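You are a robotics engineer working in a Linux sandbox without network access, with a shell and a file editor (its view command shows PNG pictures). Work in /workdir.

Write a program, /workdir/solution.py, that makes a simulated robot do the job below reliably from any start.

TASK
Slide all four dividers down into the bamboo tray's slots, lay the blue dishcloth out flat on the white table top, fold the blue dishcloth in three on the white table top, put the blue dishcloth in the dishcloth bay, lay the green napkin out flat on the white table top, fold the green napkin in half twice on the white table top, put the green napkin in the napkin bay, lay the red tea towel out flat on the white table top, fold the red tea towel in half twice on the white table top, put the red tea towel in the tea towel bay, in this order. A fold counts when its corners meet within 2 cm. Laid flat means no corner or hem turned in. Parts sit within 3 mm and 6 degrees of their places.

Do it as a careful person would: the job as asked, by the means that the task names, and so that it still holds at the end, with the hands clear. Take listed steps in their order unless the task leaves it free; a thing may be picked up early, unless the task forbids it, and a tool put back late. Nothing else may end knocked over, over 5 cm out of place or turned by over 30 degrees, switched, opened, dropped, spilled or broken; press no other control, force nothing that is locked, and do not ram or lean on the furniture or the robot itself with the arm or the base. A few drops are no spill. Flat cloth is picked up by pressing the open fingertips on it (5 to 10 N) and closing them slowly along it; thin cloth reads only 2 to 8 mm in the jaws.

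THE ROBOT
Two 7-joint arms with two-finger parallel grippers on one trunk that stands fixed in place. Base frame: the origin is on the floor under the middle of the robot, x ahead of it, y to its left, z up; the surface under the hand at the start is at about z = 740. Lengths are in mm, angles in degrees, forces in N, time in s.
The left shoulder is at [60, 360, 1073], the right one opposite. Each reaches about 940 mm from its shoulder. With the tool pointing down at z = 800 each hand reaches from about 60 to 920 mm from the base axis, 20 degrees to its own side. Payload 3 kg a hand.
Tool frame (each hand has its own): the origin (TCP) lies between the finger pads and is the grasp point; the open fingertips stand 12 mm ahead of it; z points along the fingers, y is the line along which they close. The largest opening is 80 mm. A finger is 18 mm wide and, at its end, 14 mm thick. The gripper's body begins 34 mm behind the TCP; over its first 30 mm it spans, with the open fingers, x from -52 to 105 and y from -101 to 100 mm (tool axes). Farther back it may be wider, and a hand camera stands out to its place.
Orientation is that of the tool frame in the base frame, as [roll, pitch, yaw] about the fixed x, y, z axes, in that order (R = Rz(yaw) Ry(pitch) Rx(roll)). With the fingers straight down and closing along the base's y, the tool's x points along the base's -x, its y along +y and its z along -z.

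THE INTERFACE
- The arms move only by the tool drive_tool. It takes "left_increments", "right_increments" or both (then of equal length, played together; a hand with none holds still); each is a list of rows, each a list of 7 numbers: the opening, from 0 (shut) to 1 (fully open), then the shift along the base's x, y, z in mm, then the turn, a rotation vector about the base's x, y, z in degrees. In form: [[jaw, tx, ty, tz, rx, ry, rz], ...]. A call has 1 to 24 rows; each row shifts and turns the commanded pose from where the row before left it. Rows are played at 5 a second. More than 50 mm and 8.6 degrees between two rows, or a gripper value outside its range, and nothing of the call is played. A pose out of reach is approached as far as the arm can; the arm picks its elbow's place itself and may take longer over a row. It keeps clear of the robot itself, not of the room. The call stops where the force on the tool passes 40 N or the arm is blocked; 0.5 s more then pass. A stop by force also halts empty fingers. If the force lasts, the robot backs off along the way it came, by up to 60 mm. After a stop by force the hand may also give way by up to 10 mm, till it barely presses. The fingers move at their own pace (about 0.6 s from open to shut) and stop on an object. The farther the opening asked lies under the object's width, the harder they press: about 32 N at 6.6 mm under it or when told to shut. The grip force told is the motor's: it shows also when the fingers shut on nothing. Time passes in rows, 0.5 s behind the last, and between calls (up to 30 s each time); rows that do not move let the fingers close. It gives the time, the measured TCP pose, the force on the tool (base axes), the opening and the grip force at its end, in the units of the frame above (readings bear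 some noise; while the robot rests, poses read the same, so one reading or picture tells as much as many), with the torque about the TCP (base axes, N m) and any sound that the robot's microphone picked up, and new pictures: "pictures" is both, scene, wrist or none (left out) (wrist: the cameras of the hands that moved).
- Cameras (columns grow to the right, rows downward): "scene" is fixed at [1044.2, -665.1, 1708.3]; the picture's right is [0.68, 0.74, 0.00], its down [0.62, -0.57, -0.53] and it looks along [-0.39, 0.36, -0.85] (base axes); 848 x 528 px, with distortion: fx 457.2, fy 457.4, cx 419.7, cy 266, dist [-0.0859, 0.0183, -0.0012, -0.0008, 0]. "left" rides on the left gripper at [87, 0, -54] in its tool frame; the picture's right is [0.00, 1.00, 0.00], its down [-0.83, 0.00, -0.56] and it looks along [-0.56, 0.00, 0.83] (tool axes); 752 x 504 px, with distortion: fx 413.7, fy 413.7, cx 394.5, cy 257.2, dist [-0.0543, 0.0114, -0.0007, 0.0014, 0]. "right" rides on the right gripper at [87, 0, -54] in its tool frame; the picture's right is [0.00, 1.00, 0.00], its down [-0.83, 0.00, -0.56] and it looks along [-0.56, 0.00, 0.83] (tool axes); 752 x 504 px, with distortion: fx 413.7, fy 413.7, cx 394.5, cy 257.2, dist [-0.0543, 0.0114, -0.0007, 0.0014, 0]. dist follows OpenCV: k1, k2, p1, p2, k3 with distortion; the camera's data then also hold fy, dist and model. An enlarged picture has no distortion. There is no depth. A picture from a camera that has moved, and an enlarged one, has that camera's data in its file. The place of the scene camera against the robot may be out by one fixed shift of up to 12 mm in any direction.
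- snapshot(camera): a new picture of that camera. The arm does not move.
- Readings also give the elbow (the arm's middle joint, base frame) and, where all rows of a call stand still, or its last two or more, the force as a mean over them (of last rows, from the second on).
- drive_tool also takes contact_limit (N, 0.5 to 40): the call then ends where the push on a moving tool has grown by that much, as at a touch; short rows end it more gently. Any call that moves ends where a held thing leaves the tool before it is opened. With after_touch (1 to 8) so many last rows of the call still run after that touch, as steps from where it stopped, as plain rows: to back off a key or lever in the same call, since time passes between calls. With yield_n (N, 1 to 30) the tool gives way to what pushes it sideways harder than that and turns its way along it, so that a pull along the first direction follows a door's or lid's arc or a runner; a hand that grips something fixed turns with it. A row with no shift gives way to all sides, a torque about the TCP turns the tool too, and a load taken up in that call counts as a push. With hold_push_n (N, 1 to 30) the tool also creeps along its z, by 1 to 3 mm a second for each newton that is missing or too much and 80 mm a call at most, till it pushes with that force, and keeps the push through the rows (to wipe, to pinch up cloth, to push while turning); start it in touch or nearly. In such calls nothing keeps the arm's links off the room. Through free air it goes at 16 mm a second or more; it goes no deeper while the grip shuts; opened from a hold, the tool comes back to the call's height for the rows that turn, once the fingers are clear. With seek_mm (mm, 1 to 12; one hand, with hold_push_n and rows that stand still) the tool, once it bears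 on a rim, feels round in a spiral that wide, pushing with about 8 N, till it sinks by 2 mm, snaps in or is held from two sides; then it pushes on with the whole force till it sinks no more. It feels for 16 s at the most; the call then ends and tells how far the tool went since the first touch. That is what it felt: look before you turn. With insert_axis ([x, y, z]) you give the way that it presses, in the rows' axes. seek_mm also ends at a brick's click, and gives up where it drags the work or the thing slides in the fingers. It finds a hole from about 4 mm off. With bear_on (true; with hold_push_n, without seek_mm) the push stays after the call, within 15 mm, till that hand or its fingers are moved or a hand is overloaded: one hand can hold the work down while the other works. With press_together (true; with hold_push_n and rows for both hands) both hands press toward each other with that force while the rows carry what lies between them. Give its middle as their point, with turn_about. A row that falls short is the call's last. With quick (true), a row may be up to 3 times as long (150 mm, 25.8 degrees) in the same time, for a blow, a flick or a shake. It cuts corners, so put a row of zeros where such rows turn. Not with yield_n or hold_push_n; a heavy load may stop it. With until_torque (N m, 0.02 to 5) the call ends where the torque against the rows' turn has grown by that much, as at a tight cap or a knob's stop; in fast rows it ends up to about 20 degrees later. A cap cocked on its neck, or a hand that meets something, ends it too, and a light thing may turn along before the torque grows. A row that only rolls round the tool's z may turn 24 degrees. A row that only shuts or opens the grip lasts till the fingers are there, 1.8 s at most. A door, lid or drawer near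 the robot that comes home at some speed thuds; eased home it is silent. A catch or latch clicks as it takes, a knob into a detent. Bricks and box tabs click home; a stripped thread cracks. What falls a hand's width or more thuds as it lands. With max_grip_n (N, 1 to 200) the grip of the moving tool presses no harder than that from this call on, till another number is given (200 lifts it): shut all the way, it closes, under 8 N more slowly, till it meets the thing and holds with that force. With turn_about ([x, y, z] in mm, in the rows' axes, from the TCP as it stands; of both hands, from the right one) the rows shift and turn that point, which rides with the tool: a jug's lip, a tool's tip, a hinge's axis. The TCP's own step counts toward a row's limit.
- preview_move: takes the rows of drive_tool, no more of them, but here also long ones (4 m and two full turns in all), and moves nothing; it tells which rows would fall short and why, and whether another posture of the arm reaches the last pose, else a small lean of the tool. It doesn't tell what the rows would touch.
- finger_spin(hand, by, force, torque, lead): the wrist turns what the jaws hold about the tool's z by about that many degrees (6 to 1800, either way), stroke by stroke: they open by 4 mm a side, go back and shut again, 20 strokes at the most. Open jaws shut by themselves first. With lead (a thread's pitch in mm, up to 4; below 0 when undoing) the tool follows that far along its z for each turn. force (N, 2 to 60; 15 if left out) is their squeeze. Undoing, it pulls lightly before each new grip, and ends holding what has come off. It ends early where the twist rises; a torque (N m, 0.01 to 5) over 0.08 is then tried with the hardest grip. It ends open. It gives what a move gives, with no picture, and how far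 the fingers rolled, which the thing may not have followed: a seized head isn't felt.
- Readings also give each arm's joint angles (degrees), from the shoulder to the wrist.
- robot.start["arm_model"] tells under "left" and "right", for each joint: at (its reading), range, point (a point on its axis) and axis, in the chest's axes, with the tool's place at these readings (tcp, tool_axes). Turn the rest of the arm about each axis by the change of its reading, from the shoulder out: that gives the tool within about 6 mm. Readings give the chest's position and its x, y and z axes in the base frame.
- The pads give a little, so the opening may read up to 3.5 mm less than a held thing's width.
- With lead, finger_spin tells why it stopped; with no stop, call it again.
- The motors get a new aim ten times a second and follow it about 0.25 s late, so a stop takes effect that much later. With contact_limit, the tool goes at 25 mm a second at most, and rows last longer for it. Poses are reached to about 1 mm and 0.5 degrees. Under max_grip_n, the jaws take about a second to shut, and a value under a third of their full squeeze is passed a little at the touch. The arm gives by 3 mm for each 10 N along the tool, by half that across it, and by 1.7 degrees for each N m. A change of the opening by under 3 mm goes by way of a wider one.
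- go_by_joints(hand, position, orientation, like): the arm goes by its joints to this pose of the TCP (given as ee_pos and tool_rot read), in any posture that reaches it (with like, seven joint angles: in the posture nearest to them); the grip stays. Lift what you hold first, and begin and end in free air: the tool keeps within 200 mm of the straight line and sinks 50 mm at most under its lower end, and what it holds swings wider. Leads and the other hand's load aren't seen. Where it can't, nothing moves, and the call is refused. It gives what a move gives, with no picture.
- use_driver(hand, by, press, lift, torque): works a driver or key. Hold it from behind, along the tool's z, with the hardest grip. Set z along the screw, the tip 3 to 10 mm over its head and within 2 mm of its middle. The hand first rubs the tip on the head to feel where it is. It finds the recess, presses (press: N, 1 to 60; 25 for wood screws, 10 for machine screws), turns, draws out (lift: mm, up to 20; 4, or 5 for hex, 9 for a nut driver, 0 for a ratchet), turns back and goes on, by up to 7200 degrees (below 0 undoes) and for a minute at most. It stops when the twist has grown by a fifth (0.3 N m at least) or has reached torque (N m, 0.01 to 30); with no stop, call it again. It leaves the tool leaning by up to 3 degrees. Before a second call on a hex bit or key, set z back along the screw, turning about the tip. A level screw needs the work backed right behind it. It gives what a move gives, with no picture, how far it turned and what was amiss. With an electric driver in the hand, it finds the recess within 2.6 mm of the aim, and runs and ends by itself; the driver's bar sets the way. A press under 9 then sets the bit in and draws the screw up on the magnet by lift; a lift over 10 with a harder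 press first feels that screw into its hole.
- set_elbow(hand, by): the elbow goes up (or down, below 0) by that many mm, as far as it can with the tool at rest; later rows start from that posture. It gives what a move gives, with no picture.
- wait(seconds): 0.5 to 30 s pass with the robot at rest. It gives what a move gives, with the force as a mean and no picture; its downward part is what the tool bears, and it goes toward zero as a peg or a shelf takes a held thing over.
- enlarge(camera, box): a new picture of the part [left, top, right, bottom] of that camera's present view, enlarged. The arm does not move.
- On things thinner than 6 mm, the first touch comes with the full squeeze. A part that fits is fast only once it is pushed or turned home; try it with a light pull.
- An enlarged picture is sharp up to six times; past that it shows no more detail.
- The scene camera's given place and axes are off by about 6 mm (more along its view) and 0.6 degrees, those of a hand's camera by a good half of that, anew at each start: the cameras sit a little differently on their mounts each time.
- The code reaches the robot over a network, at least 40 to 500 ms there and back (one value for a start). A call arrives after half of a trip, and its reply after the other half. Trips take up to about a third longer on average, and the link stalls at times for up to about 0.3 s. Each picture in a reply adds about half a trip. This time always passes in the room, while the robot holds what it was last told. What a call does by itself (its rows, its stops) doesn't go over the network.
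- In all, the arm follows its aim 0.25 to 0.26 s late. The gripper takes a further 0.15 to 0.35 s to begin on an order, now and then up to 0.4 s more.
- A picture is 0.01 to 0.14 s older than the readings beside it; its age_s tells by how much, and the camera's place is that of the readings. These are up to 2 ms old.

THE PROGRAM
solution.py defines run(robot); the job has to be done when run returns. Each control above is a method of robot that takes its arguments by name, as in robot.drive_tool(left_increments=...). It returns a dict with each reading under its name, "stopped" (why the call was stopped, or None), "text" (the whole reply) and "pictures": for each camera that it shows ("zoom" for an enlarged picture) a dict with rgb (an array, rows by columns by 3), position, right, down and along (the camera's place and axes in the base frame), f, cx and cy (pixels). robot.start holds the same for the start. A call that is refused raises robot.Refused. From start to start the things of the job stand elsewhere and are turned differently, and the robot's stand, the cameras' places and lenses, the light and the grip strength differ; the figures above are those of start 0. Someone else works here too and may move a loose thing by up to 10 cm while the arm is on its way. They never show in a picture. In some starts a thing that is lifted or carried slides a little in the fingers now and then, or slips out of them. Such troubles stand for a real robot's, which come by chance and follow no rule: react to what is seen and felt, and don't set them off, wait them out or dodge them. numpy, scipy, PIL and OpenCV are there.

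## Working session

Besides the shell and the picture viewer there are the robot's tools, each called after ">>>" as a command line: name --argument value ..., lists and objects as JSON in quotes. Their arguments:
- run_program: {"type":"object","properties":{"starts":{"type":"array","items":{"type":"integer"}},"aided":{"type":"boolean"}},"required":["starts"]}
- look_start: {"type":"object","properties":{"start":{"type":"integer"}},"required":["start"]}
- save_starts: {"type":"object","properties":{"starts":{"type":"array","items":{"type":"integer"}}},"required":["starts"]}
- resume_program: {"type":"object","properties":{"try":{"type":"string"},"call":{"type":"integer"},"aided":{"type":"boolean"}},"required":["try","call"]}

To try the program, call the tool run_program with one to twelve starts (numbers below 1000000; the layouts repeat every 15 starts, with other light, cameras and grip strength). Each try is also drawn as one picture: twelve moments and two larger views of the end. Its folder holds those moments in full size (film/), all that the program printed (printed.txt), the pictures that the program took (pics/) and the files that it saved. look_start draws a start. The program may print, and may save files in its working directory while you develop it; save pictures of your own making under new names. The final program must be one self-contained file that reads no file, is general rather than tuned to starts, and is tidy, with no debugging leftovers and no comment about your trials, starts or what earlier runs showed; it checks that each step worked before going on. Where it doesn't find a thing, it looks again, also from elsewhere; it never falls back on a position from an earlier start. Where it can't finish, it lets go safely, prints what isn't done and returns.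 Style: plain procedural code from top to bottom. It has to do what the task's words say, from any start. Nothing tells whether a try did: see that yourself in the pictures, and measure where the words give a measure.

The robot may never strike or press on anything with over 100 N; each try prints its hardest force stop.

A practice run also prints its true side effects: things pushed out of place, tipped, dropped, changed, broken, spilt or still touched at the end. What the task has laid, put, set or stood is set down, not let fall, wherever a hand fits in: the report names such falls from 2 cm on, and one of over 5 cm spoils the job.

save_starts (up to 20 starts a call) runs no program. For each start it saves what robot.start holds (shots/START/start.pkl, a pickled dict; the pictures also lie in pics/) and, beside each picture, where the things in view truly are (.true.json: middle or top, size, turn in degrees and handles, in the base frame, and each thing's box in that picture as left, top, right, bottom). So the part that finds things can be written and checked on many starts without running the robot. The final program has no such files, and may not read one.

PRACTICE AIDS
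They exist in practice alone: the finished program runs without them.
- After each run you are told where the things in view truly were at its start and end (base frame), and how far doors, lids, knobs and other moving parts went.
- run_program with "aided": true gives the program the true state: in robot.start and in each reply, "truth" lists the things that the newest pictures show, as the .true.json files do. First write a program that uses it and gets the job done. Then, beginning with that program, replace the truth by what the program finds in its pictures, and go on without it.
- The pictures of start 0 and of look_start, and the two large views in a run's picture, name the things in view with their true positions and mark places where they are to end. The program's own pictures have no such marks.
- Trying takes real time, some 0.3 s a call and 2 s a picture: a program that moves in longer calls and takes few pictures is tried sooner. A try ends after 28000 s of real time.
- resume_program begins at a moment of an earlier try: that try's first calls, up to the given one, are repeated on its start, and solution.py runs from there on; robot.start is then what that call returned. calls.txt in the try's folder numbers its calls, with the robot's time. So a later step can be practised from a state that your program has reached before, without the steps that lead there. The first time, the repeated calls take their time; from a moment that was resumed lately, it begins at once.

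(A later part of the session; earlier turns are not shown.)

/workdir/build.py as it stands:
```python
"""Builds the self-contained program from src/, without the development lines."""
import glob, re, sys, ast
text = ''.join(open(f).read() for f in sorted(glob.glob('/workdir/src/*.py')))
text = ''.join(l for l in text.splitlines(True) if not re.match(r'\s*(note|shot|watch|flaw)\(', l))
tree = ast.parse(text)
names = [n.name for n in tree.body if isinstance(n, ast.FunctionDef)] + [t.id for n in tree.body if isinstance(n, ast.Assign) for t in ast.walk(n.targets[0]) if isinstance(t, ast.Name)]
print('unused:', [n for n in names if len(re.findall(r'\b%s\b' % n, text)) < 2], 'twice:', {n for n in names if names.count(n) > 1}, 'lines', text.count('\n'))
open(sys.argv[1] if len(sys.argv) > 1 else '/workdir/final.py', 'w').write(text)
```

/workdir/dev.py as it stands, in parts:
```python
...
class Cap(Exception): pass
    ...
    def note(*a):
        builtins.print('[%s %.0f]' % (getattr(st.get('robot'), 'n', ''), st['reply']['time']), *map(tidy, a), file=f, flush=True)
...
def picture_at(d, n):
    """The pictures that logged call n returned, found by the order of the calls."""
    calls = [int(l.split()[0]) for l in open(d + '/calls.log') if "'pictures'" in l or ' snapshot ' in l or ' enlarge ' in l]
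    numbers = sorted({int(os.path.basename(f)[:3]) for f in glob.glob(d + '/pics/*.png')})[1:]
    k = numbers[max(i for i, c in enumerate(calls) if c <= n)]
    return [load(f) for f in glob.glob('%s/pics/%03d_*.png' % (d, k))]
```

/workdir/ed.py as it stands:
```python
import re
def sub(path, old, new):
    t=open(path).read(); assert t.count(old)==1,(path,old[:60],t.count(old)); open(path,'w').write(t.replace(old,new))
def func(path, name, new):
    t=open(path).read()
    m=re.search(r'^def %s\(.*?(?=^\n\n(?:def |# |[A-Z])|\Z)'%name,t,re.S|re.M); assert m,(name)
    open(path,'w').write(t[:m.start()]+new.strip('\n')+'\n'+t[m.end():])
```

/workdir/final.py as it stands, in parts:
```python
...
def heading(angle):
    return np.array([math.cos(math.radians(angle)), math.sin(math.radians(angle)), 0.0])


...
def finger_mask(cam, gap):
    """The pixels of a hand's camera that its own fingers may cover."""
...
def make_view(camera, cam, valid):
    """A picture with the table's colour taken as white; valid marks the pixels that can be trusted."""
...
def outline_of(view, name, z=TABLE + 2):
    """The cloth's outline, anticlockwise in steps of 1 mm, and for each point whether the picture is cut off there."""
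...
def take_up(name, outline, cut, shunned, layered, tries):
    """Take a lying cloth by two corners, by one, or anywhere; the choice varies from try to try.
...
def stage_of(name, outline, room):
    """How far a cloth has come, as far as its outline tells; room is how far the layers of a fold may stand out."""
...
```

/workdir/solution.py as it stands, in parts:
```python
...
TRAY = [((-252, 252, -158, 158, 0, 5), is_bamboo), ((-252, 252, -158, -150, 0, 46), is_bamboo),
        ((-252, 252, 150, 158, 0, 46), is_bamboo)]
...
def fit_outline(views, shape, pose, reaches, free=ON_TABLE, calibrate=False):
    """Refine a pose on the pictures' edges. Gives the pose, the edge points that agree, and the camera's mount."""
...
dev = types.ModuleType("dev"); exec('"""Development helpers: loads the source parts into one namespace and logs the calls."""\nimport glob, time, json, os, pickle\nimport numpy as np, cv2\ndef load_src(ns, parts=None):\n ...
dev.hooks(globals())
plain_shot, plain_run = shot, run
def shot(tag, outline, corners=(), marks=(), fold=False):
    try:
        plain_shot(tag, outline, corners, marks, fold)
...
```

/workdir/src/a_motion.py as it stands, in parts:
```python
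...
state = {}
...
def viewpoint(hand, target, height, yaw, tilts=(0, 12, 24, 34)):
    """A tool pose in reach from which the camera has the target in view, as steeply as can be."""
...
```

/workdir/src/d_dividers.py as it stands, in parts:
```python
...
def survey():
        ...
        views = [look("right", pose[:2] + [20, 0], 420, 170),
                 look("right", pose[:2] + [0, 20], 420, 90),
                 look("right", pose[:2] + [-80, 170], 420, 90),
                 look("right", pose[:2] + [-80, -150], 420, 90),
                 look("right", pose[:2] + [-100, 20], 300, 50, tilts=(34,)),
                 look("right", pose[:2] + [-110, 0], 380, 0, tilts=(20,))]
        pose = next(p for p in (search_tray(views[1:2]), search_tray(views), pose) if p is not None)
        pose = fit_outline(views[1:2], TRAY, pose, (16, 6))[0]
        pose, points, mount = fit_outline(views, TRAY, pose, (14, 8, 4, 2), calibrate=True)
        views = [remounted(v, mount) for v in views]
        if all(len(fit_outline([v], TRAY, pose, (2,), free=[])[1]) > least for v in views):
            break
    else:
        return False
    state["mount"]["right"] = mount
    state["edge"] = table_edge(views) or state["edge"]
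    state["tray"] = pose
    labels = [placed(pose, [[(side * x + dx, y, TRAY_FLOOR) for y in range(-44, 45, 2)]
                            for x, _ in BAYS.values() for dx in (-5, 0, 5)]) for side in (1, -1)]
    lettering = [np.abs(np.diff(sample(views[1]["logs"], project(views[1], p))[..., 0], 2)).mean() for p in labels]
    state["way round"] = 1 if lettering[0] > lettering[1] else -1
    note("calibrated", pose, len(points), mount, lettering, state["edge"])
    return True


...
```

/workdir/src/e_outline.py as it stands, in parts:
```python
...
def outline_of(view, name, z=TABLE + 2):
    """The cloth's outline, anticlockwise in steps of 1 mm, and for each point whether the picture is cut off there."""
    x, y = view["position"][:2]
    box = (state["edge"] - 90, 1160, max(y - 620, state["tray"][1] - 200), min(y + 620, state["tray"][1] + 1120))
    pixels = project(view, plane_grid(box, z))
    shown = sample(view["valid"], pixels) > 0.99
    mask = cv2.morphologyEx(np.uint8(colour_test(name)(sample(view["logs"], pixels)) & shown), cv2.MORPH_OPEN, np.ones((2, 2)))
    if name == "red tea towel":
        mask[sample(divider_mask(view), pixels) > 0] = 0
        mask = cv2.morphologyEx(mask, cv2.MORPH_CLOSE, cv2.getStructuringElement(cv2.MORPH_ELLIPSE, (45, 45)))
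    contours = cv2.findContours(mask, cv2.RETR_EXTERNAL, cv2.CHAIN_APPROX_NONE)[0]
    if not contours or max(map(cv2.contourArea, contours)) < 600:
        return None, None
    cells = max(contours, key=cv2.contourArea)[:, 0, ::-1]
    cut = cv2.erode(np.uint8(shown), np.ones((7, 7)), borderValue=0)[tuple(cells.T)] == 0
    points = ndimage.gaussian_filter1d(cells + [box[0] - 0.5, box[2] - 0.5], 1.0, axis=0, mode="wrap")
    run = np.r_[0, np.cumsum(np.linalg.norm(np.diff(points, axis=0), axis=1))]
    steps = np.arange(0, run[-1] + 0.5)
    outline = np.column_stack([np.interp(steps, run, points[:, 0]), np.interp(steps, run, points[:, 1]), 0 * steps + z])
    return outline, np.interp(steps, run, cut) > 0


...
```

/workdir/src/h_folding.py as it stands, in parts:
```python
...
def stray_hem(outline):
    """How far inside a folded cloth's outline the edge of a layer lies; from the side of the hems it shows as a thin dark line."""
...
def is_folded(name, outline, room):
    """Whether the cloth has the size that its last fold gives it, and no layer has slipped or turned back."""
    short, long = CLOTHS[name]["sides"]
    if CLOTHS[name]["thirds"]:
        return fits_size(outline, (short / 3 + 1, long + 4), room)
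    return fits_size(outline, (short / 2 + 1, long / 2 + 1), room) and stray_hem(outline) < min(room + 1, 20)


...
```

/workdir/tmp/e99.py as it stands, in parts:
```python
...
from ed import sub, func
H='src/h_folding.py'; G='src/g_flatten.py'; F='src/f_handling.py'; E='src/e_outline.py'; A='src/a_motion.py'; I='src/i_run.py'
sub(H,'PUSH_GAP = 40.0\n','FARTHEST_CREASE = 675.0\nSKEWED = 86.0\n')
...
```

```bash
cd /workdir && sed -n '300,304p' runs/041_start214/calls.txt | cut -c1-400; ls runs/041_start214 | grep -v "^[rfcw][0-9]"; sed -i 's/^st.update({"ridge".*/ns["stray_hem"] = lambda o: 0/' fake4.py; for n in 0 1 2; do for y in -455 -555; do echo "-- $n $y"; python3 fake4.py $n $y 2>&1 | grep -v "lean" | tail -5; done; done; sed -i 's/^TIME_LIMIT = .*/TIME_LIMIT = 2600.0/' src/a_motion.py; python3 build.py final.py; python3 -m pyflakes final.py 2>&1 | head; grep -n 'state\["[a-z ]*"\]' -o final.py | cut -d: -f2 | sort | uniq -c
cat > tmp/seam4.py <<'EOF'
import sys,glob,re,cv2,numpy as np
sys.path.insert(0,'/workdir')
import dev, final as S
d='runs/041_start208'
for l in open(d+'/notes.txt'):
    if 'CLOTH' in l: cloth=l.split('CLOTH ')[1].strip()
    m=re.match(r'\[(\d+) \d+\] shot (\d+) (folded.*? > (?:folded|in its bay)) area \d+ at \[(.*?)\]',l)
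    if not m or 'blue' in cloth: continue
    c=int(m[1]); mid=np.array(m[4].split(),float)
    wide=min([p for p in dev.picture_at(d,c)],key=lambda p:np.linalg.norm(np.array(p['position'])[:2]-mid)); z=dev.picture_at(d,c+1)[0]
    S.state.update(white={},edge=460,tray=np.array([752 if 'green' in cloth else 585,-455,740,0,0,0.]),filled=[0,1,2,3],mount={'right':np.zeros(6)}); S.state['way round']=1
    v=S.make_view('x',wide,~S.finger_mask(wide,80)); o,_=S.outline_of(v,cloth,749 if 'bay' in m[3] else 742)
    class R:
        def enlarge(self,camera,box): print('   box',box,[type(b) for b in box][:1]); return {'pictures':{'zoom':z}}
    def look(hand,t,h,yaw,*a):
        p,Rr=S.viewpoint(hand,t,h,yaw); print('   eye',(p+Rr@S.CAMERA_IN_TOOL).round(),'target',np.round(t)); return v
    S.state['robot']=R(); S.look=look
    print(cloth,m[3],S.stray_hem(o),S.stage_of(cloth,o,17))
for t in ((902,-365),(902,-465),(560,50)):
    p,Rr=S.viewpoint('right',t,400,180); print(t,(p+Rr@S.CAMERA_IN_TOOL).round(),p.round())
EOF
python3 tmp/seam4.py
```

```text
300 668.5 s drive_tool
301 670.5 s drive_tool
302 671.7 s drive_tool
303 673.9 s drive_tool
304 674.5 s enlarge
calls.log
calls.txt
film
film.png
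notes.txt
pics
printed.txt
solution.py
-- 0 -455
[ 0] shot 8 flat > folded area 21246 at [575.  50.] [ 85. 250.  85. 250.] [0.6 0.8]
[ 0] pinch {'right': [80, 761.0, 3.2]}
[ 0] towed 3.2
[ 0] shot 9 folded > in its bay area 21246 at [ 575. -455.] [ 85. 250.  85. 250.] [0.6 0.8]
in its bay [533.6, -455.0, 1046.4] [ 752. -455.  740.    0.    0.    0.]
-- 0 -555
[ 0] shot 8 flat > folded area 21246 at [575. -50.] [ 85. 250.  85. 250.] [0.6 0.8]
[ 0] pinch {'right': [80, 761.0, 3.2]}
[ 0] towed 3.2
[ 0] shot 9 folded > in its bay area 21246 at [ 575. -555.] [ 85. 250.  85. 250.] [0.6 0.8]
in its bay [533.6, -555.0, 1046.4] [ 752. -555.  740.    0.    0.    0.]
-- 1 -455
[ 0] resting 761.0 [-180.0, 0.0, -90.0]
[ 0] pushed 761.0 3.2 None
[ 0] towed 3.2
[ 0] shot 10 folded > in its bay area 15621 at [ 725. -455.] [125. 125. 125. 125.] [0.6 0.8]
in its bay [683.6, -455.0, 1046.4] [ 752. -455.  740.    0.    0.    0.]
-- 1 -555
[ 0] resting 761.0 [-180.0, 0.0, -90.0]
[ 0] pushed 761.0 3.2 None
[ 0] towed 3.2
[ 0] shot 10 folded > in its bay area 15621 at [ 725. -555.] [125. 125. 125. 125.] [0.6 0.8]
in its bay [683.6, -555.0, 1046.4] [ 752. -555.  740.    0.    0.    0.]
-- 2 -455
[ 0] resting 761.0 [180.0, 0.0, -90.0]
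[ 0] pushed 761.0 3.2 None
[ 0] towed 3.2
[ 0] shot 10 folded > in its bay area 24046 at [ 735. -455.] [130. 185. 130. 185.] [0.6 0.8]
in its bay [693.6, -455.0, 1046.3] [ 585. -455.  740.    0.    0.    0.]
-- 2 -555
[ 0] resting 761.0 [-180.0, 0.0, -90.0]
[ 0] pushed 761.0 3.2 None
[ 0] towed 3.2
[ 0] shot 10 folded > in its bay area 24046 at [ 735. -555.] [130. 185. 130. 185.] [0.6 0.8]
in its bay [693.6, -555.0, 1046.3] [ 585. -555.  740.    0.    0.    0.]
unused: [] twice: set() lines 2028
python3.13: No module named pyflakes
      6 state["aim"]
     29 state["edge"]
      6 state["facing"]
      5 state["filled"]
      3 state["grip height"]
      4 state["home"]
      4 state["mount"]
      5 state["off middle"]
      9 state["reply"]
      6 state["robot"]
     41 state["tray"]
      3 state["way round"]
      2 state["white"]
   eye [ 602.   48. 1140.] target [602.  48. 740.]
   box [269, 73, 530, 248] [<class 'int'>]
   eye [ 602.   48. 1140.] target [602.  48. 740.]
   box [269, 73, 530, 248] [<class 'int'>]
green napkin folded once > folded 14.0 folded
   eye [ 728. -370. 1140.] target [ 728. -370.  740.]
   box [274, 169, 532, 342] [<class 'int'>]
   eye [ 728. -370. 1140.] target [ 728. -370.  740.]
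   box [274, 169, 532, 342] [<class 'int'>]
green napkin folded > in its bay 22.5 crumpled
   eye [ 566.   41. 1140.] target [566.  41. 740.]
   box [237, 52, 577, 279] [<class 'int'>]
   eye [ 566.   41. 1140.] target [566.  41. 740.]
   box [237, 52, 577, 279] [<class 'int'>]
red tea towel folded once > folded 0.0 folded
   eye [ 744. -366. 1140.] target [ 744. -366.  740.]
   box [238, 142, 562, 360] [<class 'int'>]
   eye [ 744. -366. 1140.] target [ 744. -366.  740.]
   box [238, 142, 562, 360] [<class 'int'>]
red tea towel folded > in its bay 62.0 crumpled
(902, -365) [ 902. -365. 1140.] [ 861. -365. 1046.]
(902, -465) [ 902. -465. 1140.] [ 861. -465. 1046.]
(560, 50) [ 560.   50. 1140.] [ 519.   50. 1046.]
```

```bash
cd /workdir && python3 - <<'EOF'
from ed import sub
sub('src/h_folding.py','(short / 3 + 1, long + 4)','(short / 3 - 1, long + 3)')
EOF
python3 build.py final.py && cat > tmp/lint.py <<'EOF'
import ast,builtins,symtable,sys
text=open(sys.argv[1]).read(); top=symtable.symtable(text,'f','exec'); known={s.get_name() for s in top.get_symbols() if s.is_assigned() or s.is_imported()}|set(dir(builtins))
def walk(t):
    for s in t.get_symbols():
        if s.is_global() and s.get_name() not in known: print('undefined',t.get_name(),s.get_name())
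    for c in t.get_children(): walk(c)
walk(top)
tree=ast.parse(text); defs={f.name:f for f in tree.body if isinstance(f,ast.FunctionDef)}
for f in defs.values():
    loads={n.id for n in ast.walk(f) if isinstance(n,ast.Name) and isinstance(n.ctx,ast.Load)}
    stores={n.id for n in ast.walk(f) if isinstance(n,ast.Name) and isinstance(n.ctx,ast.Store)}|{a.arg for a in f.args.args}
    if stores-loads-{'_'}: print('unused in',f.name,stores-loads-{'_'})
    for n in ast.walk(f):
        if isinstance(n,ast.Call) and isinstance(n.func,ast.Name) and n.func.id in defs:
            if n.func.id in stores: print('shadowed',f.name,n.func.id)
            a=defs[n.func.id].args
            if not a.vararg and not any(isinstance(x,ast.Starred) for x in n.args):
                if len(n.args)>len(a.args) or len(n.args)+len(n.keywords)<len(a.args)-len(a.defaults): print('arity',f.name,n.func.id)
print('long lines',[i for i,l in enumerate(text.splitlines(),1) if len(l)>145])
EOF
python3 tmp/lint.py final.py; cat > tmp/tu.py <<'EOF'
import sys,numpy as np
sys.path.insert(0,'/workdir')
import final as S
S.state.update(edge=460,tray=np.array([752,-455,740,0,0,0.]),filled=[0,1,2,3]); S.state['way round']=1; S.state['home']=S.state['tray']
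def rect(c,a,la,lb):
    q=[np.array([*c,742.])+sa*la/2*S.heading(a)+sb*lb/2*S.heading(a+90) for sa,sb in ((-1,-1),(1,-1),(1,1),(-1,1))]
    o=np.vstack([np.linspace(q[i],q[(i+1)%4],int(np.linalg.norm(q[i]-q[(i+1)%4])),endpoint=False) for i in range(4)])
    return S.ndimage.gaussian_filter1d(o,1.5,axis=0,mode='wrap'),np.zeros(len(o),bool)
S.pinch=lambda poses,gaps,force=7: print('  heap',{h:(p.round(),gaps[h]) for h,(p,R) in poses.items()}) or True
S.pinch_corners=lambda ch,sh: print('  corner',{h:(c['tip'].round(),c['gap'],p[0].round()) for h,(c,p) in ch.items()}) or {h:1 for h in ch}
for facing,c in ((180,(640,50)),(90,(725,-455))):
    S.state['facing']=facing
    for tries in range(3): print(facing,tries,S.take_up('green napkin',*rect(c,0,125,125),[],True,tries))
print(S.take_up('blue dishcloth',*rect((575,-455),0,85,250),[],True,0))
print(S.take_up('red tea towel',*rect((700,300),0,120,150),[],False,0))
EOF
python3 tmp/tu.py
```

```text
unused: [] twice: set() lines 2028
unused in survey {'points'}
unused in outline_of {'x'}
unused in pinch_corners {'shunned'}
long lines []
  corner {'right': (array([578., -12., 742.]), 42, array([602.,  12., 740.]))}
180 0 {'right': 0.2}
  corner {'left': (array([702., 112., 742.]), 60, array([689.,  99., 740.]))}
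180 1 {'left': 0.2}
  heap {'left': (array([616.,  26., 740.]), 42)}
180 2 {'left': 0}
  heap {'right': (array([ 700., -432.,  740.]), 42)}
90 0 {'right': 0}
  heap {'right': (array([ 700., -432.,  740.]), 42)}
90 1 {'right': 0}
  heap {'right': (array([ 700., -432.,  740.]), 42)}
90 2 {'right': 0}
  heap {'right': (array([ 570., -368.,  740.]), 46)}
{'right': 0}
  corner {'left': (array([759., 374., 742.]), 60, array([749., 364., 740.])), 'right': (array([641., 226., 742.]), 60, array([651., 236., 740.]))}
{'left': 1, 'right': 1}
```

```bash
cd /workdir && python3 - <<'EOF'
from ed import sub
sub('src/d_dividers.py','pose, points, mount = fit_outline(views, TRAY','pose, _, mount = fit_outline(views, TRAY')
sub('src/d_dividers.py','note("calibrated", pose, len(points), mount','note("calibrated", pose, mount')
sub('src/e_outline.py','    x, y = view["position"][:2]\n','    y = view["position"][1]\n')
sub('src/a_motion.py','TIME_LIMIT = 2600.0','TIME_LIMIT = 2700.0')
EOF
python3 build.py solution.py && python3 tmp/lint.py solution.py && cp solution.py old/solution_043.py && cp -r src old/src_043
```

```text
unused: [] twice: set() lines 2028
unused in pinch_corners {'shunned'}
long lines []
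```

>>> run_program --starts '[228,229,230,231,232,233,234,235,236,237,238,239]'

```text
start 228: the program ran to its end; ended at 1014 s after 406 calls; force stops 6, the hardest at 40 N; side effects: none; picture: runs/043_start228/film.png
truly, at the start (base frame, mm): tray divider middle [541.0, -120.0, 760.0], turned -78.0 degrees; tray divider middle [614.0, -92.0, 760.0], turned -92.0 degrees; tray divider middle [669.0, -19.0, 760.0], turned 87.0 degrees; tray divider middle [838.0, -93.0, 760.0], turned -64.0 degrees; blue dishcloth middle [570.0, 202.0, 756.0]; white table top top [820.0, -100.0, 740.0], turned -90.0 degrees; dishcloth bay top [575.0, -455.0, 745.0], turned -90.0 degrees; green napkin middle [791.0, 194.0, 757.0]; napkin bay top [725.0, -455.0, 745.0], turned -90.0 degrees; red tea towel middle [697.0, 456.0, 760.0]; tea towel bay top [902.0, -455.0, 745.0], turned -90.0 degrees; bamboo drawer tray middle [752.0, -455.0, 763.0], turned -90.0 degrees
truly, at the end (base frame, mm): tray divider middle [509.0, -458.0, 765.0], turned -90.0 degrees; tray divider middle [636.0, -458.0, 765.0], turned -90.0 degrees; tray divider middle [809.0, -457.0, 765.0], turned 90.0 degrees; tray divider middle [989.0, -456.0, 765.0], turned -90.0 degrees; blue dishcloth middle [572.0, -470.0, 754.0]; white table top top [820.0, -100.0, 740.0], turned -90.0 degrees; dishcloth bay top [572.0, -458.0, 745.0], turned -90.0 degrees; green napkin middle [713.0, -460.0, 749.0]; napkin bay top [722.0, -457.0, 745.0], turned -90.0 degrees; red tea towel middle [907.0, -476.0, 749.0]; tea towel bay top [899.0, -456.0, 745.0], turned -90.0 degrees; bamboo drawer tray middle [749.0, -457.0, 763.0], turned -90.0 degrees

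start 229: the program ran to its end; ended at 1532 s after 638 calls; force stops 5, the hardest at 40 N; side effects: none; picture: runs/043_start229/film.png
truly, at the start (base frame, mm): tray divider middle [543.0, -125.0, 760.0], turned 101.0 degrees; tray divider middle [653.0, -8.0, 760.0], turned -85.0 degrees; tray divider middle [880.0, -132.0, 760.0], turned 75.0 degrees; tray divider middle [764.0, -117.0, 760.0], turned -99.0 degrees; blue dishcloth middle [558.0, 220.0, 754.0]; white table top top [820.0, -100.0, 740.0], turned -90.0 degrees; dishcloth bay top [575.0, -455.0, 745.0], turned -90.0 degrees; green napkin middle [827.0, 188.0, 755.0]; napkin bay top [725.0, -455.0, 745.0], turned -90.0 degrees; red tea towel middle [676.0, 466.0, 760.0]; tea towel bay top [902.0, -455.0, 745.0], turned -90.0 degrees; bamboo drawer tray middle [752.0, -455.0, 763.0], turned -90.0 degrees
truly, at the end (base frame, mm): tray divider middle [510.0, -454.0, 765.0], turned 90.0 degrees; tray divider middle [637.0, -454.0, 765.0], turned -90.0 degrees; tray divider middle [991.0, -455.0, 765.0], turned 90.0 degrees; tray divider middle [811.0, -455.0, 765.0], turned -90.0 degrees; blue dishcloth middle [574.0, -465.0, 754.0]; white table top top [820.0, -100.0, 740.0], turned -90.0 degrees; dishcloth bay top [574.0, -454.0, 745.0], turned -90.0 degrees; green napkin middle [721.0, -456.0, 749.0]; napkin bay top [724.0, -454.0, 745.0], turned -90.0 degrees; red tea towel middle [893.0, -455.0, 749.0]; tea towel bay top [900.0, -455.0, 745.0], turned -90.0 degrees; bamboo drawer tray middle [750.0, -454.0, 763.0], turned -90.0 degrees

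start 230: the program ran to its end; ended at 2726 s after 1113 calls; force stops 7, the hardest at 40 N; side effects: none; picture: runs/043_start230/film.png
truly, at the start (base frame, mm): tray divider middle [511.0, -106.0, 760.0], turned -91.0 degrees; tray divider middle [818.0, -99.0, 760.0], turned 80.0 degrees; tray divider middle [674.0, -126.0, 760.0], turned -80.0 degrees; tray divider middle [758.0, -97.0, 760.0], turned -88.0 degrees; blue dishcloth middle [561.0, 207.0, 754.0]; white table top top [820.0, -100.0, 740.0], turned -90.0 degrees; dishcloth bay top [575.0, -455.0, 745.0], turned -90.0 degrees; green napkin middle [839.0, 221.0, 756.0]; napkin bay top [725.0, -455.0, 745.0], turned -90.0 degrees; red tea towel middle [704.0, 440.0, 760.0]; tea towel bay top [902.0, -455.0, 745.0], turned -90.0 degrees; bamboo drawer tray middle [752.0, -455.0, 763.0], turned -90.0 degrees
truly, at the end (base frame, mm): tray divider middle [512.0, -450.0, 765.0], turned -90.0 degrees; tray divider middle [993.0, -453.0, 765.0], turned 90.0 degrees; tray divider middle [639.0, -451.0, 765.0], turned -90.0 degrees; tray divider middle [813.0, -451.0, 765.0], turned -90.0 degrees; blue dishcloth middle [578.0, -466.0, 755.0]; white table top top [820.0, -100.0, 740.0], turned -90.0 degrees; dishcloth bay top [576.0, -450.0, 745.0], turned -90.0 degrees; green napkin middle [644.0, 41.0, 745.0]; napkin bay top [726.0, -451.0, 745.0], turned -90.0 degrees; red tea towel middle [704.0, 440.0, 760.0]; tea towel bay top [902.0, -451.0, 745.0], turned -90.0 degrees; bamboo drawer tray middle [752.0, -451.0, 763.0], turned -90.0 degrees
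Not done: lay out and fold the green napkin and put it in its bay
Not done: lay out and fold the red tea towel and put it in its bay

start 231: the program ran to its end; ended at 2754 s after 1171 calls; force stops 7, the hardest at 40 N; side effects: none; picture: runs/043_start231/film.png
truly, at the start (base frame, mm): tray divider middle [546.0, -111.0, 760.0], turned -90.0 degrees; tray divider middle [592.0, -90.0, 760.0], turned -86.0 degrees; tray divider middle [672.0, -117.0, 760.0], turned 106.0 degrees; tray divider middle [787.0, -122.0, 760.0], turned 94.0 degrees; blue dishcloth middle [570.0, 202.0, 756.0]; white table top top [820.0, -100.0, 740.0], turned -90.0 degrees; dishcloth bay top [575.0, -455.0, 745.0], turned -90.0 degrees; green napkin middle [791.0, 194.0, 757.0]; napkin bay top [725.0, -455.0, 745.0], turned -90.0 degrees; red tea towel middle [682.0, 435.0, 761.0]; tea towel bay top [902.0, -455.0, 745.0], turned -90.0 degrees
truly, at the end (base frame, mm): tray divider middle [510.0, -455.0, 765.0], turned -90.0 degrees; tray divider middle [637.0, -455.0, 765.0], turned -90.0 degrees; tray divider middle [810.0, -454.0, 765.0], turned 90.0 degrees; tray divider middle [990.0, -455.0, 765.0], turned 90.0 degrees; blue dishcloth middle [577.0, -461.0, 755.0]; white table top top [820.0, -100.0, 740.0], turned -90.0 degrees; dishcloth bay top [574.0, -454.0, 745.0], turned -90.0 degrees; green napkin middle [722.0, -456.0, 748.0]; napkin bay top [724.0, -454.0, 745.0], turned -90.0 degrees; red tea towel middle [900.0, -457.0, 749.0]; tea towel bay top [900.0, -454.0, 745.0], turned -90.0 degrees; bamboo drawer tray middle [750.0, -454.0, 763.0], turned -90.0 degrees
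Not done: lay out and fold the red tea towel and put it in its bay

start 232: the program ran to its end; ended at 2766 s after 1101 calls; force stops 5, the hardest at 40 N; side effects: none; picture: runs/043_start232/film.png
truly, at the start (base frame, mm): tray divider middle [542.0, -163.0, 760.0], turned -100.0 degrees; tray divider middle [637.0, -81.0, 760.0], turned -93.0 degrees; tray divider middle [835.0, -141.0, 760.0], turned -89.0 degrees; tray divider middle [715.0, -115.0, 760.0], turned -91.0 degrees; blue dishcloth middle [554.0, 134.0, 755.0]; white table top top [820.0, -150.0, 740.0], turned -90.0 degrees; dishcloth bay top [575.0, -505.0, 745.0], turned -90.0 degrees; green napkin middle [803.0, 166.0, 759.0]; napkin bay top [725.0, -505.0, 745.0], turned -90.0 degrees; red tea towel middle [648.0, 387.0, 761.0]; tea towel bay top [902.0, -505.0, 745.0], turned -90.0 degrees; bamboo drawer tray middle [752.0, -505.0, 763.0], turned -90.0 degrees
truly, at the end (base frame, mm): tray divider middle [511.0, -504.0, 765.0], turned -90.0 degrees; tray divider middle [639.0, -505.0, 765.0], turned -90.0 degrees; tray divider middle [992.0, -506.0, 765.0], turned -90.0 degrees; tray divider middle [812.0, -505.0, 765.0], turned -90.0 degrees; blue dishcloth middle [576.0, -513.0, 756.0]; white table top top [820.0, -150.0, 740.0], turned -90.0 degrees; dishcloth bay top [575.0, -504.0, 745.0], turned -90.0 degrees; green napkin middle [514.0, 12.0, 728.0]; napkin bay top [725.0, -505.0, 745.0], turned -90.0 degrees; red tea towel middle [648.0, 387.0, 761.0]; tea towel bay top [901.0, -505.0, 745.0], turned -90.0 degrees; bamboo drawer tray middle [751.0, -505.0, 763.0], turned -90.0 degrees
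Not done: lay out and fold the green napkin and put it in its bay
Not done: lay out and fold the red tea towel and put it in its bay

start 233: the program ran to its end; ended at 2728 s after 999 calls; force stops 8, the hardest at 40 N; side effects: none; picture: runs/043_start233/film.png
truly, at the start (base frame, mm): tray divider middle [537.0, -195.0, 760.0], turned -102.0 degrees; tray divider middle [627.0, -202.0, 760.0], turned -96.0 degrees; tray divider middle [675.0, -210.0, 760.0], turned -90.0 degrees; tray divider middle [869.0, -225.0, 760.0], turned -109.0 degrees; blue dishcloth middle [570.0, 102.0, 756.0]; white table top top [820.0, -200.0, 740.0], turned -90.0 degrees; dishcloth bay top [575.0, -555.0, 745.0], turned -90.0 degrees; green napkin middle [791.0, 94.0, 757.0]; napkin bay top [725.0, -555.0, 745.0], turned -90.0 degrees; red tea towel middle [736.0, 334.0, 761.0]; tea towel bay top [902.0, -555.0, 745.0], turned -90.0 degrees; bamboo drawer tray middle [752.0, -555.0, 763.0], turned -90.0 degrees
truly, at the end (base frame, mm): tray divider middle [509.0, -554.0, 765.0], turned -90.0 degrees; tray divider middle [636.0, -554.0, 765.0], turned -90.0 degrees; tray divider middle [809.0, -553.0, 765.0], turned -90.0 degrees; tray divider middle [989.0, -553.0, 765.0], turned -90.0 degrees; blue dishcloth middle [574.0, -565.0, 757.0]; white table top top [820.0, -200.0, 740.0], turned -90.0 degrees; dishcloth bay top [572.0, -554.0, 745.0], turned -90.0 degrees; green napkin middle [619.0, -31.0, 742.0]; napkin bay top [722.0, -554.0, 745.0], turned -90.0 degrees; red tea towel middle [736.0, 334.0, 761.0]; tea towel bay top [899.0, -553.0, 745.0], turned -90.0 degrees
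Not done: lay out and fold the green napkin and put it in its bay
Not done: lay out and fold the red tea towel and put it in its bay

start 234: the program ran to its end; ended at 2185 s after 871 calls; force stops 5, the hardest at 40 N; side effects: none; picture: runs/043_start234/film.png
truly, at the start (base frame, mm): tray divider middle [658.0, -6.0, 760.0], turned 97.0 degrees; tray divider middle [600.0, -85.0, 760.0], turned -89.0 degrees; tray divider middle [865.0, -127.0, 760.0], turned 106.0 degrees; tray divider middle [730.0, -85.0, 760.0], turned -93.0 degrees; blue dishcloth middle [555.0, 194.0, 754.0]; white table top top [820.0, -100.0, 740.0], turned -90.0 degrees; dishcloth bay top [575.0, -455.0, 745.0], turned -90.0 degrees; green napkin middle [791.0, 194.0, 757.0]; napkin bay top [725.0, -455.0, 745.0], turned -90.0 degrees; red tea towel middle [705.0, 430.0, 760.0]; tea towel bay top [902.0, -455.0, 745.0], turned -90.0 degrees; bamboo drawer tray middle [752.0, -455.0, 763.0], turned -90.0 degrees
truly, at the end (base frame, mm): tray divider middle [635.0, -456.0, 765.0], turned 90.0 degrees; tray divider middle [509.0, -456.0, 765.0], turned -90.0 degrees; tray divider middle [989.0, -454.0, 765.0], turned 90.0 degrees; tray divider middle [809.0, -455.0, 765.0], turned -90.0 degrees; blue dishcloth middle [570.0, -468.0, 757.0]; white table top top [820.0, -100.0, 740.0], turned -90.0 degrees; dishcloth bay top [572.0, -456.0, 745.0], turned -90.0 degrees; green napkin middle [721.0, -457.0, 749.0]; napkin bay top [722.0, -455.0, 745.0], turned -90.0 degrees; red tea towel middle [894.0, -452.0, 749.0]; tea towel bay top [899.0, -454.0, 745.0], turned -90.0 degrees; bamboo drawer tray middle [749.0, -455.0, 763.0], turned -90.0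 degrees

start 235: the program ran to its end; ended at 2730 s after 1164 calls; force stops 13, the hardest at 40 N; side effects: none; picture: runs/043_start235/film.png
truly, at the start (base frame, mm): tray divider middle [531.0, -115.0, 760.0], turned 73.0 degrees; tray divider middle [626.0, -103.0, 760.0], turned -93.0 degrees; tray divider middle [681.0, -104.0, 760.0], turned -89.0 degrees; tray divider middle [745.0, -119.0, 760.0], turned 98.0 degrees; blue dishcloth middle [570.0, 202.0, 756.0]; white table top top [820.0, -100.0, 740.0], turned -90.0 degrees; dishcloth bay top [575.0, -455.0, 745.0], turned -90.0 degrees; green napkin middle [803.0, 169.0, 753.0]; napkin bay top [725.0, -455.0, 745.0], turned -90.0 degrees; red tea towel middle [734.0, 408.0, 758.0]; tea towel bay top [902.0, -455.0, 745.0], turned -90.0 degrees; bamboo drawer tray middle [752.0, -455.0, 763.0], turned -90.0 degrees
truly, at the end (base frame, mm): tray divider middle [638.0, -454.0, 765.0], turned 90.0 degrees; tray divider middle [511.0, -453.0, 765.0], turned -90.0 degrees; tray divider middle [811.0, -454.0, 765.0], turned -90.0 degrees; tray divider middle [991.0, -455.0, 765.0], turned 90.0 degrees; blue dishcloth middle [580.0, -471.0, 756.0]; white table top top [820.0, -100.0, 740.0], turned -90.0 degrees; dishcloth bay top [575.0, -453.0, 745.0], turned -90.0 degrees; green napkin middle [725.0, -454.0, 748.0]; napkin bay top [725.0, -453.0, 745.0], turned -90.0 degrees; red tea towel middle [588.0, 66.0, 736.0]; tea towel bay top [901.0, -454.0, 745.0], turned -90.0 degrees; bamboo drawer tray middle [751.0, -453.0, 763.0], turned -90.0 degrees
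Not done: lay out and fold the red tea towel and put it in its bay

start 236: the program ran to its end; ended at 1616 s after 648 calls; force stops 8, the hardest at 40 N; side effects: none; picture: runs/043_start236/film.png
truly, at the start (base frame, mm): tray divider middle [757.0, -124.0, 760.0], turned -69.0 degrees; tray divider middle [559.0, -124.0, 760.0], turned 106.0 degrees; tray divider middle [675.0, -110.0, 760.0], turned -90.0 degrees; tray divider middle [643.0, -96.0, 760.0], turned -91.0 degrees; blue dishcloth middle [570.0, 202.0, 756.0]; white table top top [820.0, -100.0, 740.0], turned -90.0 degrees; dishcloth bay top [575.0, -455.0, 745.0], turned -90.0 degrees; green napkin middle [791.0, 194.0, 757.0]; napkin bay top [725.0, -455.0, 745.0], turned -90.0 degrees; red tea towel middle [743.0, 432.0, 761.0]; tea towel bay top [902.0, -455.0, 745.0], turned -90.0 degrees; bamboo drawer tray middle [752.0, -455.0, 763.0], turned -90.0 degrees
truly, at the end (base frame, mm): tray divider middle [990.0, -453.0, 765.0], turned -90.0 degrees; tray divider middle [510.0, -453.0, 765.0], turned 90.0 degrees; tray divider middle [810.0, -453.0, 765.0], turned -90.0 degrees; tray divider middle [637.0, -453.0, 765.0], turned -90.0 degrees; blue dishcloth middle [583.0, -465.0, 755.0]; white table top top [820.0, -100.0, 740.0], turned -90.0 degrees; dishcloth bay top [574.0, -453.0, 745.0], turned -90.0 degrees; green napkin middle [721.0, -453.0, 749.0]; napkin bay top [724.0, -453.0, 745.0], turned -90.0 degrees; red tea towel middle [895.0, -451.0, 749.0]; tea towel bay top [900.0, -453.0, 745.0], turned -90.0 degrees; bamboo drawer tray middle [750.0, -453.0, 763.0], turned -90.0 degrees

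start 237: the program ran to its end; ended at 2785 s after 1074 calls; force stops 10, the hardest at 40 N; side effects: none; picture: runs/043_start237/film.png
truly, at the start (base frame, mm): tray divider middle [561.0, -186.0, 760.0], turned -83.0 degrees; tray divider middle [617.0, -148.0, 760.0], turned -91.0 degrees; tray divider middle [664.0, -155.0, 760.0], turned -95.0 degrees; tray divider middle [851.0, -221.0, 760.0], turned -108.0 degrees; blue dishcloth middle [554.0, 93.0, 755.0]; white table top top [820.0, -200.0, 740.0], turned -90.0 degrees; dishcloth bay top [575.0, -555.0, 745.0], turned -90.0 degrees; green napkin middle [811.0, 87.0, 756.0]; napkin bay top [725.0, -555.0, 745.0], turned -90.0 degrees; red tea towel middle [661.0, 354.0, 760.0]; tea towel bay top [902.0, -555.0, 745.0], turned -90.0 degrees; bamboo drawer tray middle [752.0, -555.0, 763.0], turned -90.0 degrees
truly, at the end (base frame, mm): tray divider middle [511.0, -553.0, 765.0], turned -90.0 degrees; tray divider middle [638.0, -552.0, 765.0], turned -90.0 degrees; tray divider middle [811.0, -553.0, 765.0], turned -90.0 degrees; tray divider middle [991.0, -553.0, 765.0], turned -90.0 degrees; blue dishcloth middle [571.0, -562.0, 756.0]; white table top top [820.0, -200.0, 740.0], turned -90.0 degrees; dishcloth bay top [574.0, -552.0, 745.0], turned -90.0 degrees; green napkin middle [725.0, -558.0, 748.0]; napkin bay top [724.0, -552.0, 745.0], turned -90.0 degrees; red tea towel middle [619.0, -44.0, 747.0]; tea towel bay top [901.0, -553.0, 745.0], turned -90.0 degrees
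Not done: lay out and fold the red tea towel and put it in its bay

start 238: the program ran to its end; ended at 2877 s after 1204 calls; force stops 2, the hardest at 40 N; side effects: none; picture: runs/043_start238/film.png
truly, at the start (base frame, mm): tray divider middle [510.0, -120.0, 760.0], turned -90.0 degrees; tray divider middle [598.0, -109.0, 760.0], turned 68.0 degrees; tray divider middle [475.0, -126.0, 760.0], turned -92.0 degrees; tray divider middle [700.0, -131.0, 760.0], turned -91.0 degrees; blue dishcloth middle [585.0, 197.0, 755.0]; white table top top [820.0, -100.0, 740.0], turned -90.0 degrees; dishcloth bay top [575.0, -455.0, 745.0], turned -90.0 degrees; green napkin middle [835.0, 185.0, 758.0]; napkin bay top [725.0, -455.0, 745.0], turned -90.0 degrees; red tea towel middle [695.0, 436.0, 759.0]; tea towel bay top [902.0, -455.0, 745.0], turned -90.0 degrees; bamboo drawer tray middle [752.0, -455.0, 763.0], turned -90.0 degrees
truly, at the end (base frame, mm): tray divider middle [510.0, -455.0, 765.0], turned -90.0 degrees; tray divider middle [638.0, -455.0, 765.0], turned 90.0 degrees; tray divider middle [811.0, -455.0, 765.0], turned -90.0 degrees; tray divider middle [991.0, -455.0, 765.0], turned -90.0 degrees; blue dishcloth middle [570.0, -464.0, 756.0]; white table top top [820.0, -100.0, 740.0], turned -90.0 degrees; dishcloth bay top [574.0, -455.0, 745.0], turned -90.0 degrees; green napkin middle [636.0, 27.0, 746.0]; napkin bay top [724.0, -455.0, 745.0], turned -90.0 degrees; red tea towel middle [695.0, 436.0, 759.0]; tea towel bay top [900.0, -455.0, 745.0], turned -90.0 degrees; bamboo drawer tray middle [750.0, -455.0, 763.0], turned -90.0 degrees
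Not done: lay out and fold the green napkin and put it in its bay
Not done: lay out and fold the red tea towel and put it in its bay

start 239: the program ran to its end; ended at 2125 s after 885 calls; force stops 2, the hardest at 40 N; side effects: none; picture: runs/043_start239/film.png
truly, at the start (base frame, mm): tray divider middle [502.0, -123.0, 760.0], turned -88.0 degrees; tray divider middle [639.0, -80.0, 760.0], turned -67.0 degrees; tray divider middle [867.0, -73.0, 760.0], turned -89.0 degrees; tray divider middle [770.0, -101.0, 760.0], turned -83.0 degrees; blue dishcloth middle [570.0, 202.0, 756.0]; white table top top [820.0, -100.0, 740.0], turned -90.0 degrees; dishcloth bay top [575.0, -455.0, 745.0], turned -90.0 degrees; green napkin middle [816.0, 187.0, 756.0]; napkin bay top [725.0, -455.0, 745.0], turned -90.0 degrees; red tea towel middle [675.0, 426.0, 759.0]; tea towel bay top [902.0, -455.0, 745.0], turned -90.0 degrees; bamboo drawer tray middle [752.0, -455.0, 763.0], turned -90.0 degrees
truly, at the end (base frame, mm): tray divider middle [510.0, -455.0, 765.0], turned -90.0 degrees; tray divider middle [637.0, -456.0, 765.0], turned -90.0 degrees; tray divider middle [991.0, -455.0, 765.0], turned -90.0 degrees; tray divider middle [811.0, -455.0, 765.0], turned -90.0 degrees; blue dishcloth middle [572.0, -469.0, 757.0]; white table top top [820.0, -100.0, 740.0], turned -90.0 degrees; dishcloth bay top [574.0, -455.0, 745.0], turned -90.0 degrees; green napkin middle [721.0, -454.0, 749.0]; napkin bay top [724.0, -455.0, 745.0], turned -90.0 degrees; red tea towel middle [896.0, -454.0, 749.0]; tea towel bay top [900.0, -455.0, 745.0], turned -90.0 degrees; bamboo drawer tray middle [750.0, -455.0, 763.0], turned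 -90.0 degrees
```

```bash
cd /workdir && timeout 40 python3 - <<'EOF'
import glob,cv2,numpy as np
def tile(f,t,w,h,crop=False):
    im=cv2.imread(f)
    if crop: im=im[140:380,215:575]
    im=cv2.resize(im,(w,h),interpolation=cv2.INTER_AREA); cv2.putText(im,t,(3,14),0,0.5,(255,0,0),2); return im
ims=[]
for k in (228,229,231,234,236,239):
    d='runs/043_start%d/pics/'%k; z=sorted(glob.glob(d+'*zoom*.png')); n=int(z[-2][len(d):].split('_')[0])
    b=glob.glob(d+'%03d_right.png'%(n-3))
    ims+=[tile(b[0],str(k),320,214,True),tile(z[-2],str(k),320,214),tile(z[-1],str(k),320,214)]
cv2.imwrite('tmp/m1.png',np.vstack([np.hstack(ims[i:i+6]) for i in range(0,18,6)]))
ims=[]
for k in range(229,240):
    for f in sorted(glob.glob('runs/043_start%d/pics/*zoom*.png'%k)): ims.append(tile(f,'%d %s'%(k,f.split('/')[-1][:3]),192,128))
print(len(ims))
while len(ims)%10: ims.append(ims[0]*0)
cv2.imwrite('tmp/m2.png',np.vstack([np.hstack(ims[i:i+10]) for i in range(0,len(ims),10)]))
EOF
```

```text
Traceback (most recent call last):
  File "<stdin>", line 10, in <module>
IndexError: list index out of range
```

View /workdir/tmp/m1.png

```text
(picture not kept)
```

View /workdir/tmp/m2.png

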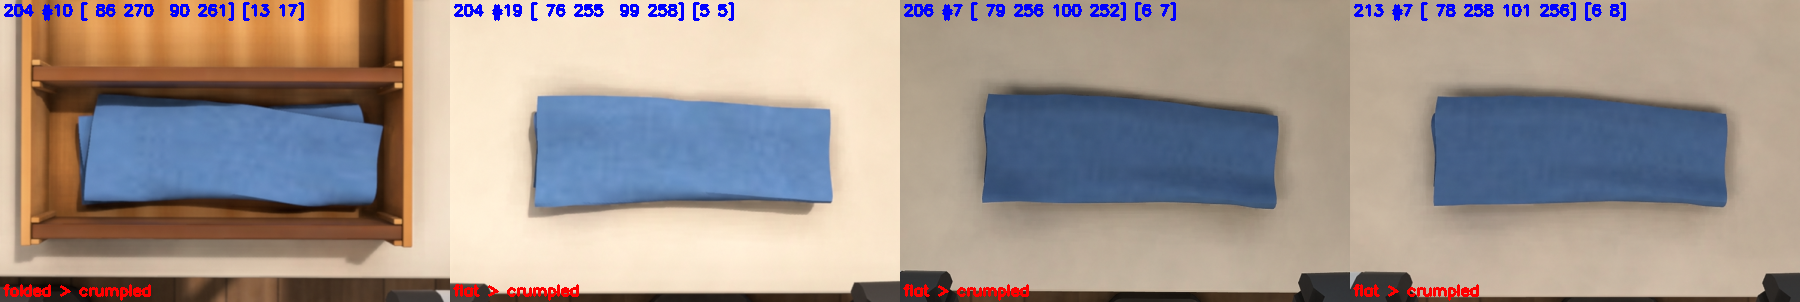

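```bash
cd /workdir && ls runs/043_start228/pics | tail -16 | tr '\n' ' '; timeout 40 python3 - <<'EOF'
import glob,cv2,numpy as np,os
num=lambda f:int(os.path.basename(f).split('_')[0])
def tile(f,t,w,h,crop=False):
    im=cv2.imread(f)
    if crop: im=im[140:380,215:575]
    im=cv2.resize(im,(w,h),interpolation=cv2.INTER_AREA); cv2.putText(im,t,(3,14),0,0.5,(255,0,0),2); return im
rows=[]
for k in (228,229,231,234,236,239):
    fs=sorted([f for f in glob.glob('runs/043_start%d/pics/*.png'%k) if 'left' not in f],key=num)[-7:]
    rows.append(np.hstack([tile(f,'%d %s'%(k,os.path.basename(f)[:-4]),280,187,'zoom' not in f) for f in fs]))
cv2.imwrite('tmp/n1.png',np.vstack(rows))
ims=[]
for k in range(229,240):
    for f in sorted(glob.glob('runs/043_start%d/pics/*zoom*.png'%k),key=num): ims.append(tile(f,'%d %d'%(k,num(f)),192,128))
print(len(ims))
while len(ims)%10: ims.append(ims[0]*0)
cv2.imwrite('tmp/n2.png',np.vstack([np.hstack(ims[i:i+10]) for i in range(0,len(ims),10)]))
EOF
```

```text
456_left.json 456_left.png 456_right.json 456_right.png 457_zoom.json 457_zoom.png 458_left.json 458_left.png 458_right.json 458_right.png 459_left.json 459_left.png 459_right.json 459_right.png 460_zoom.json 460_zoom.png 61
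```

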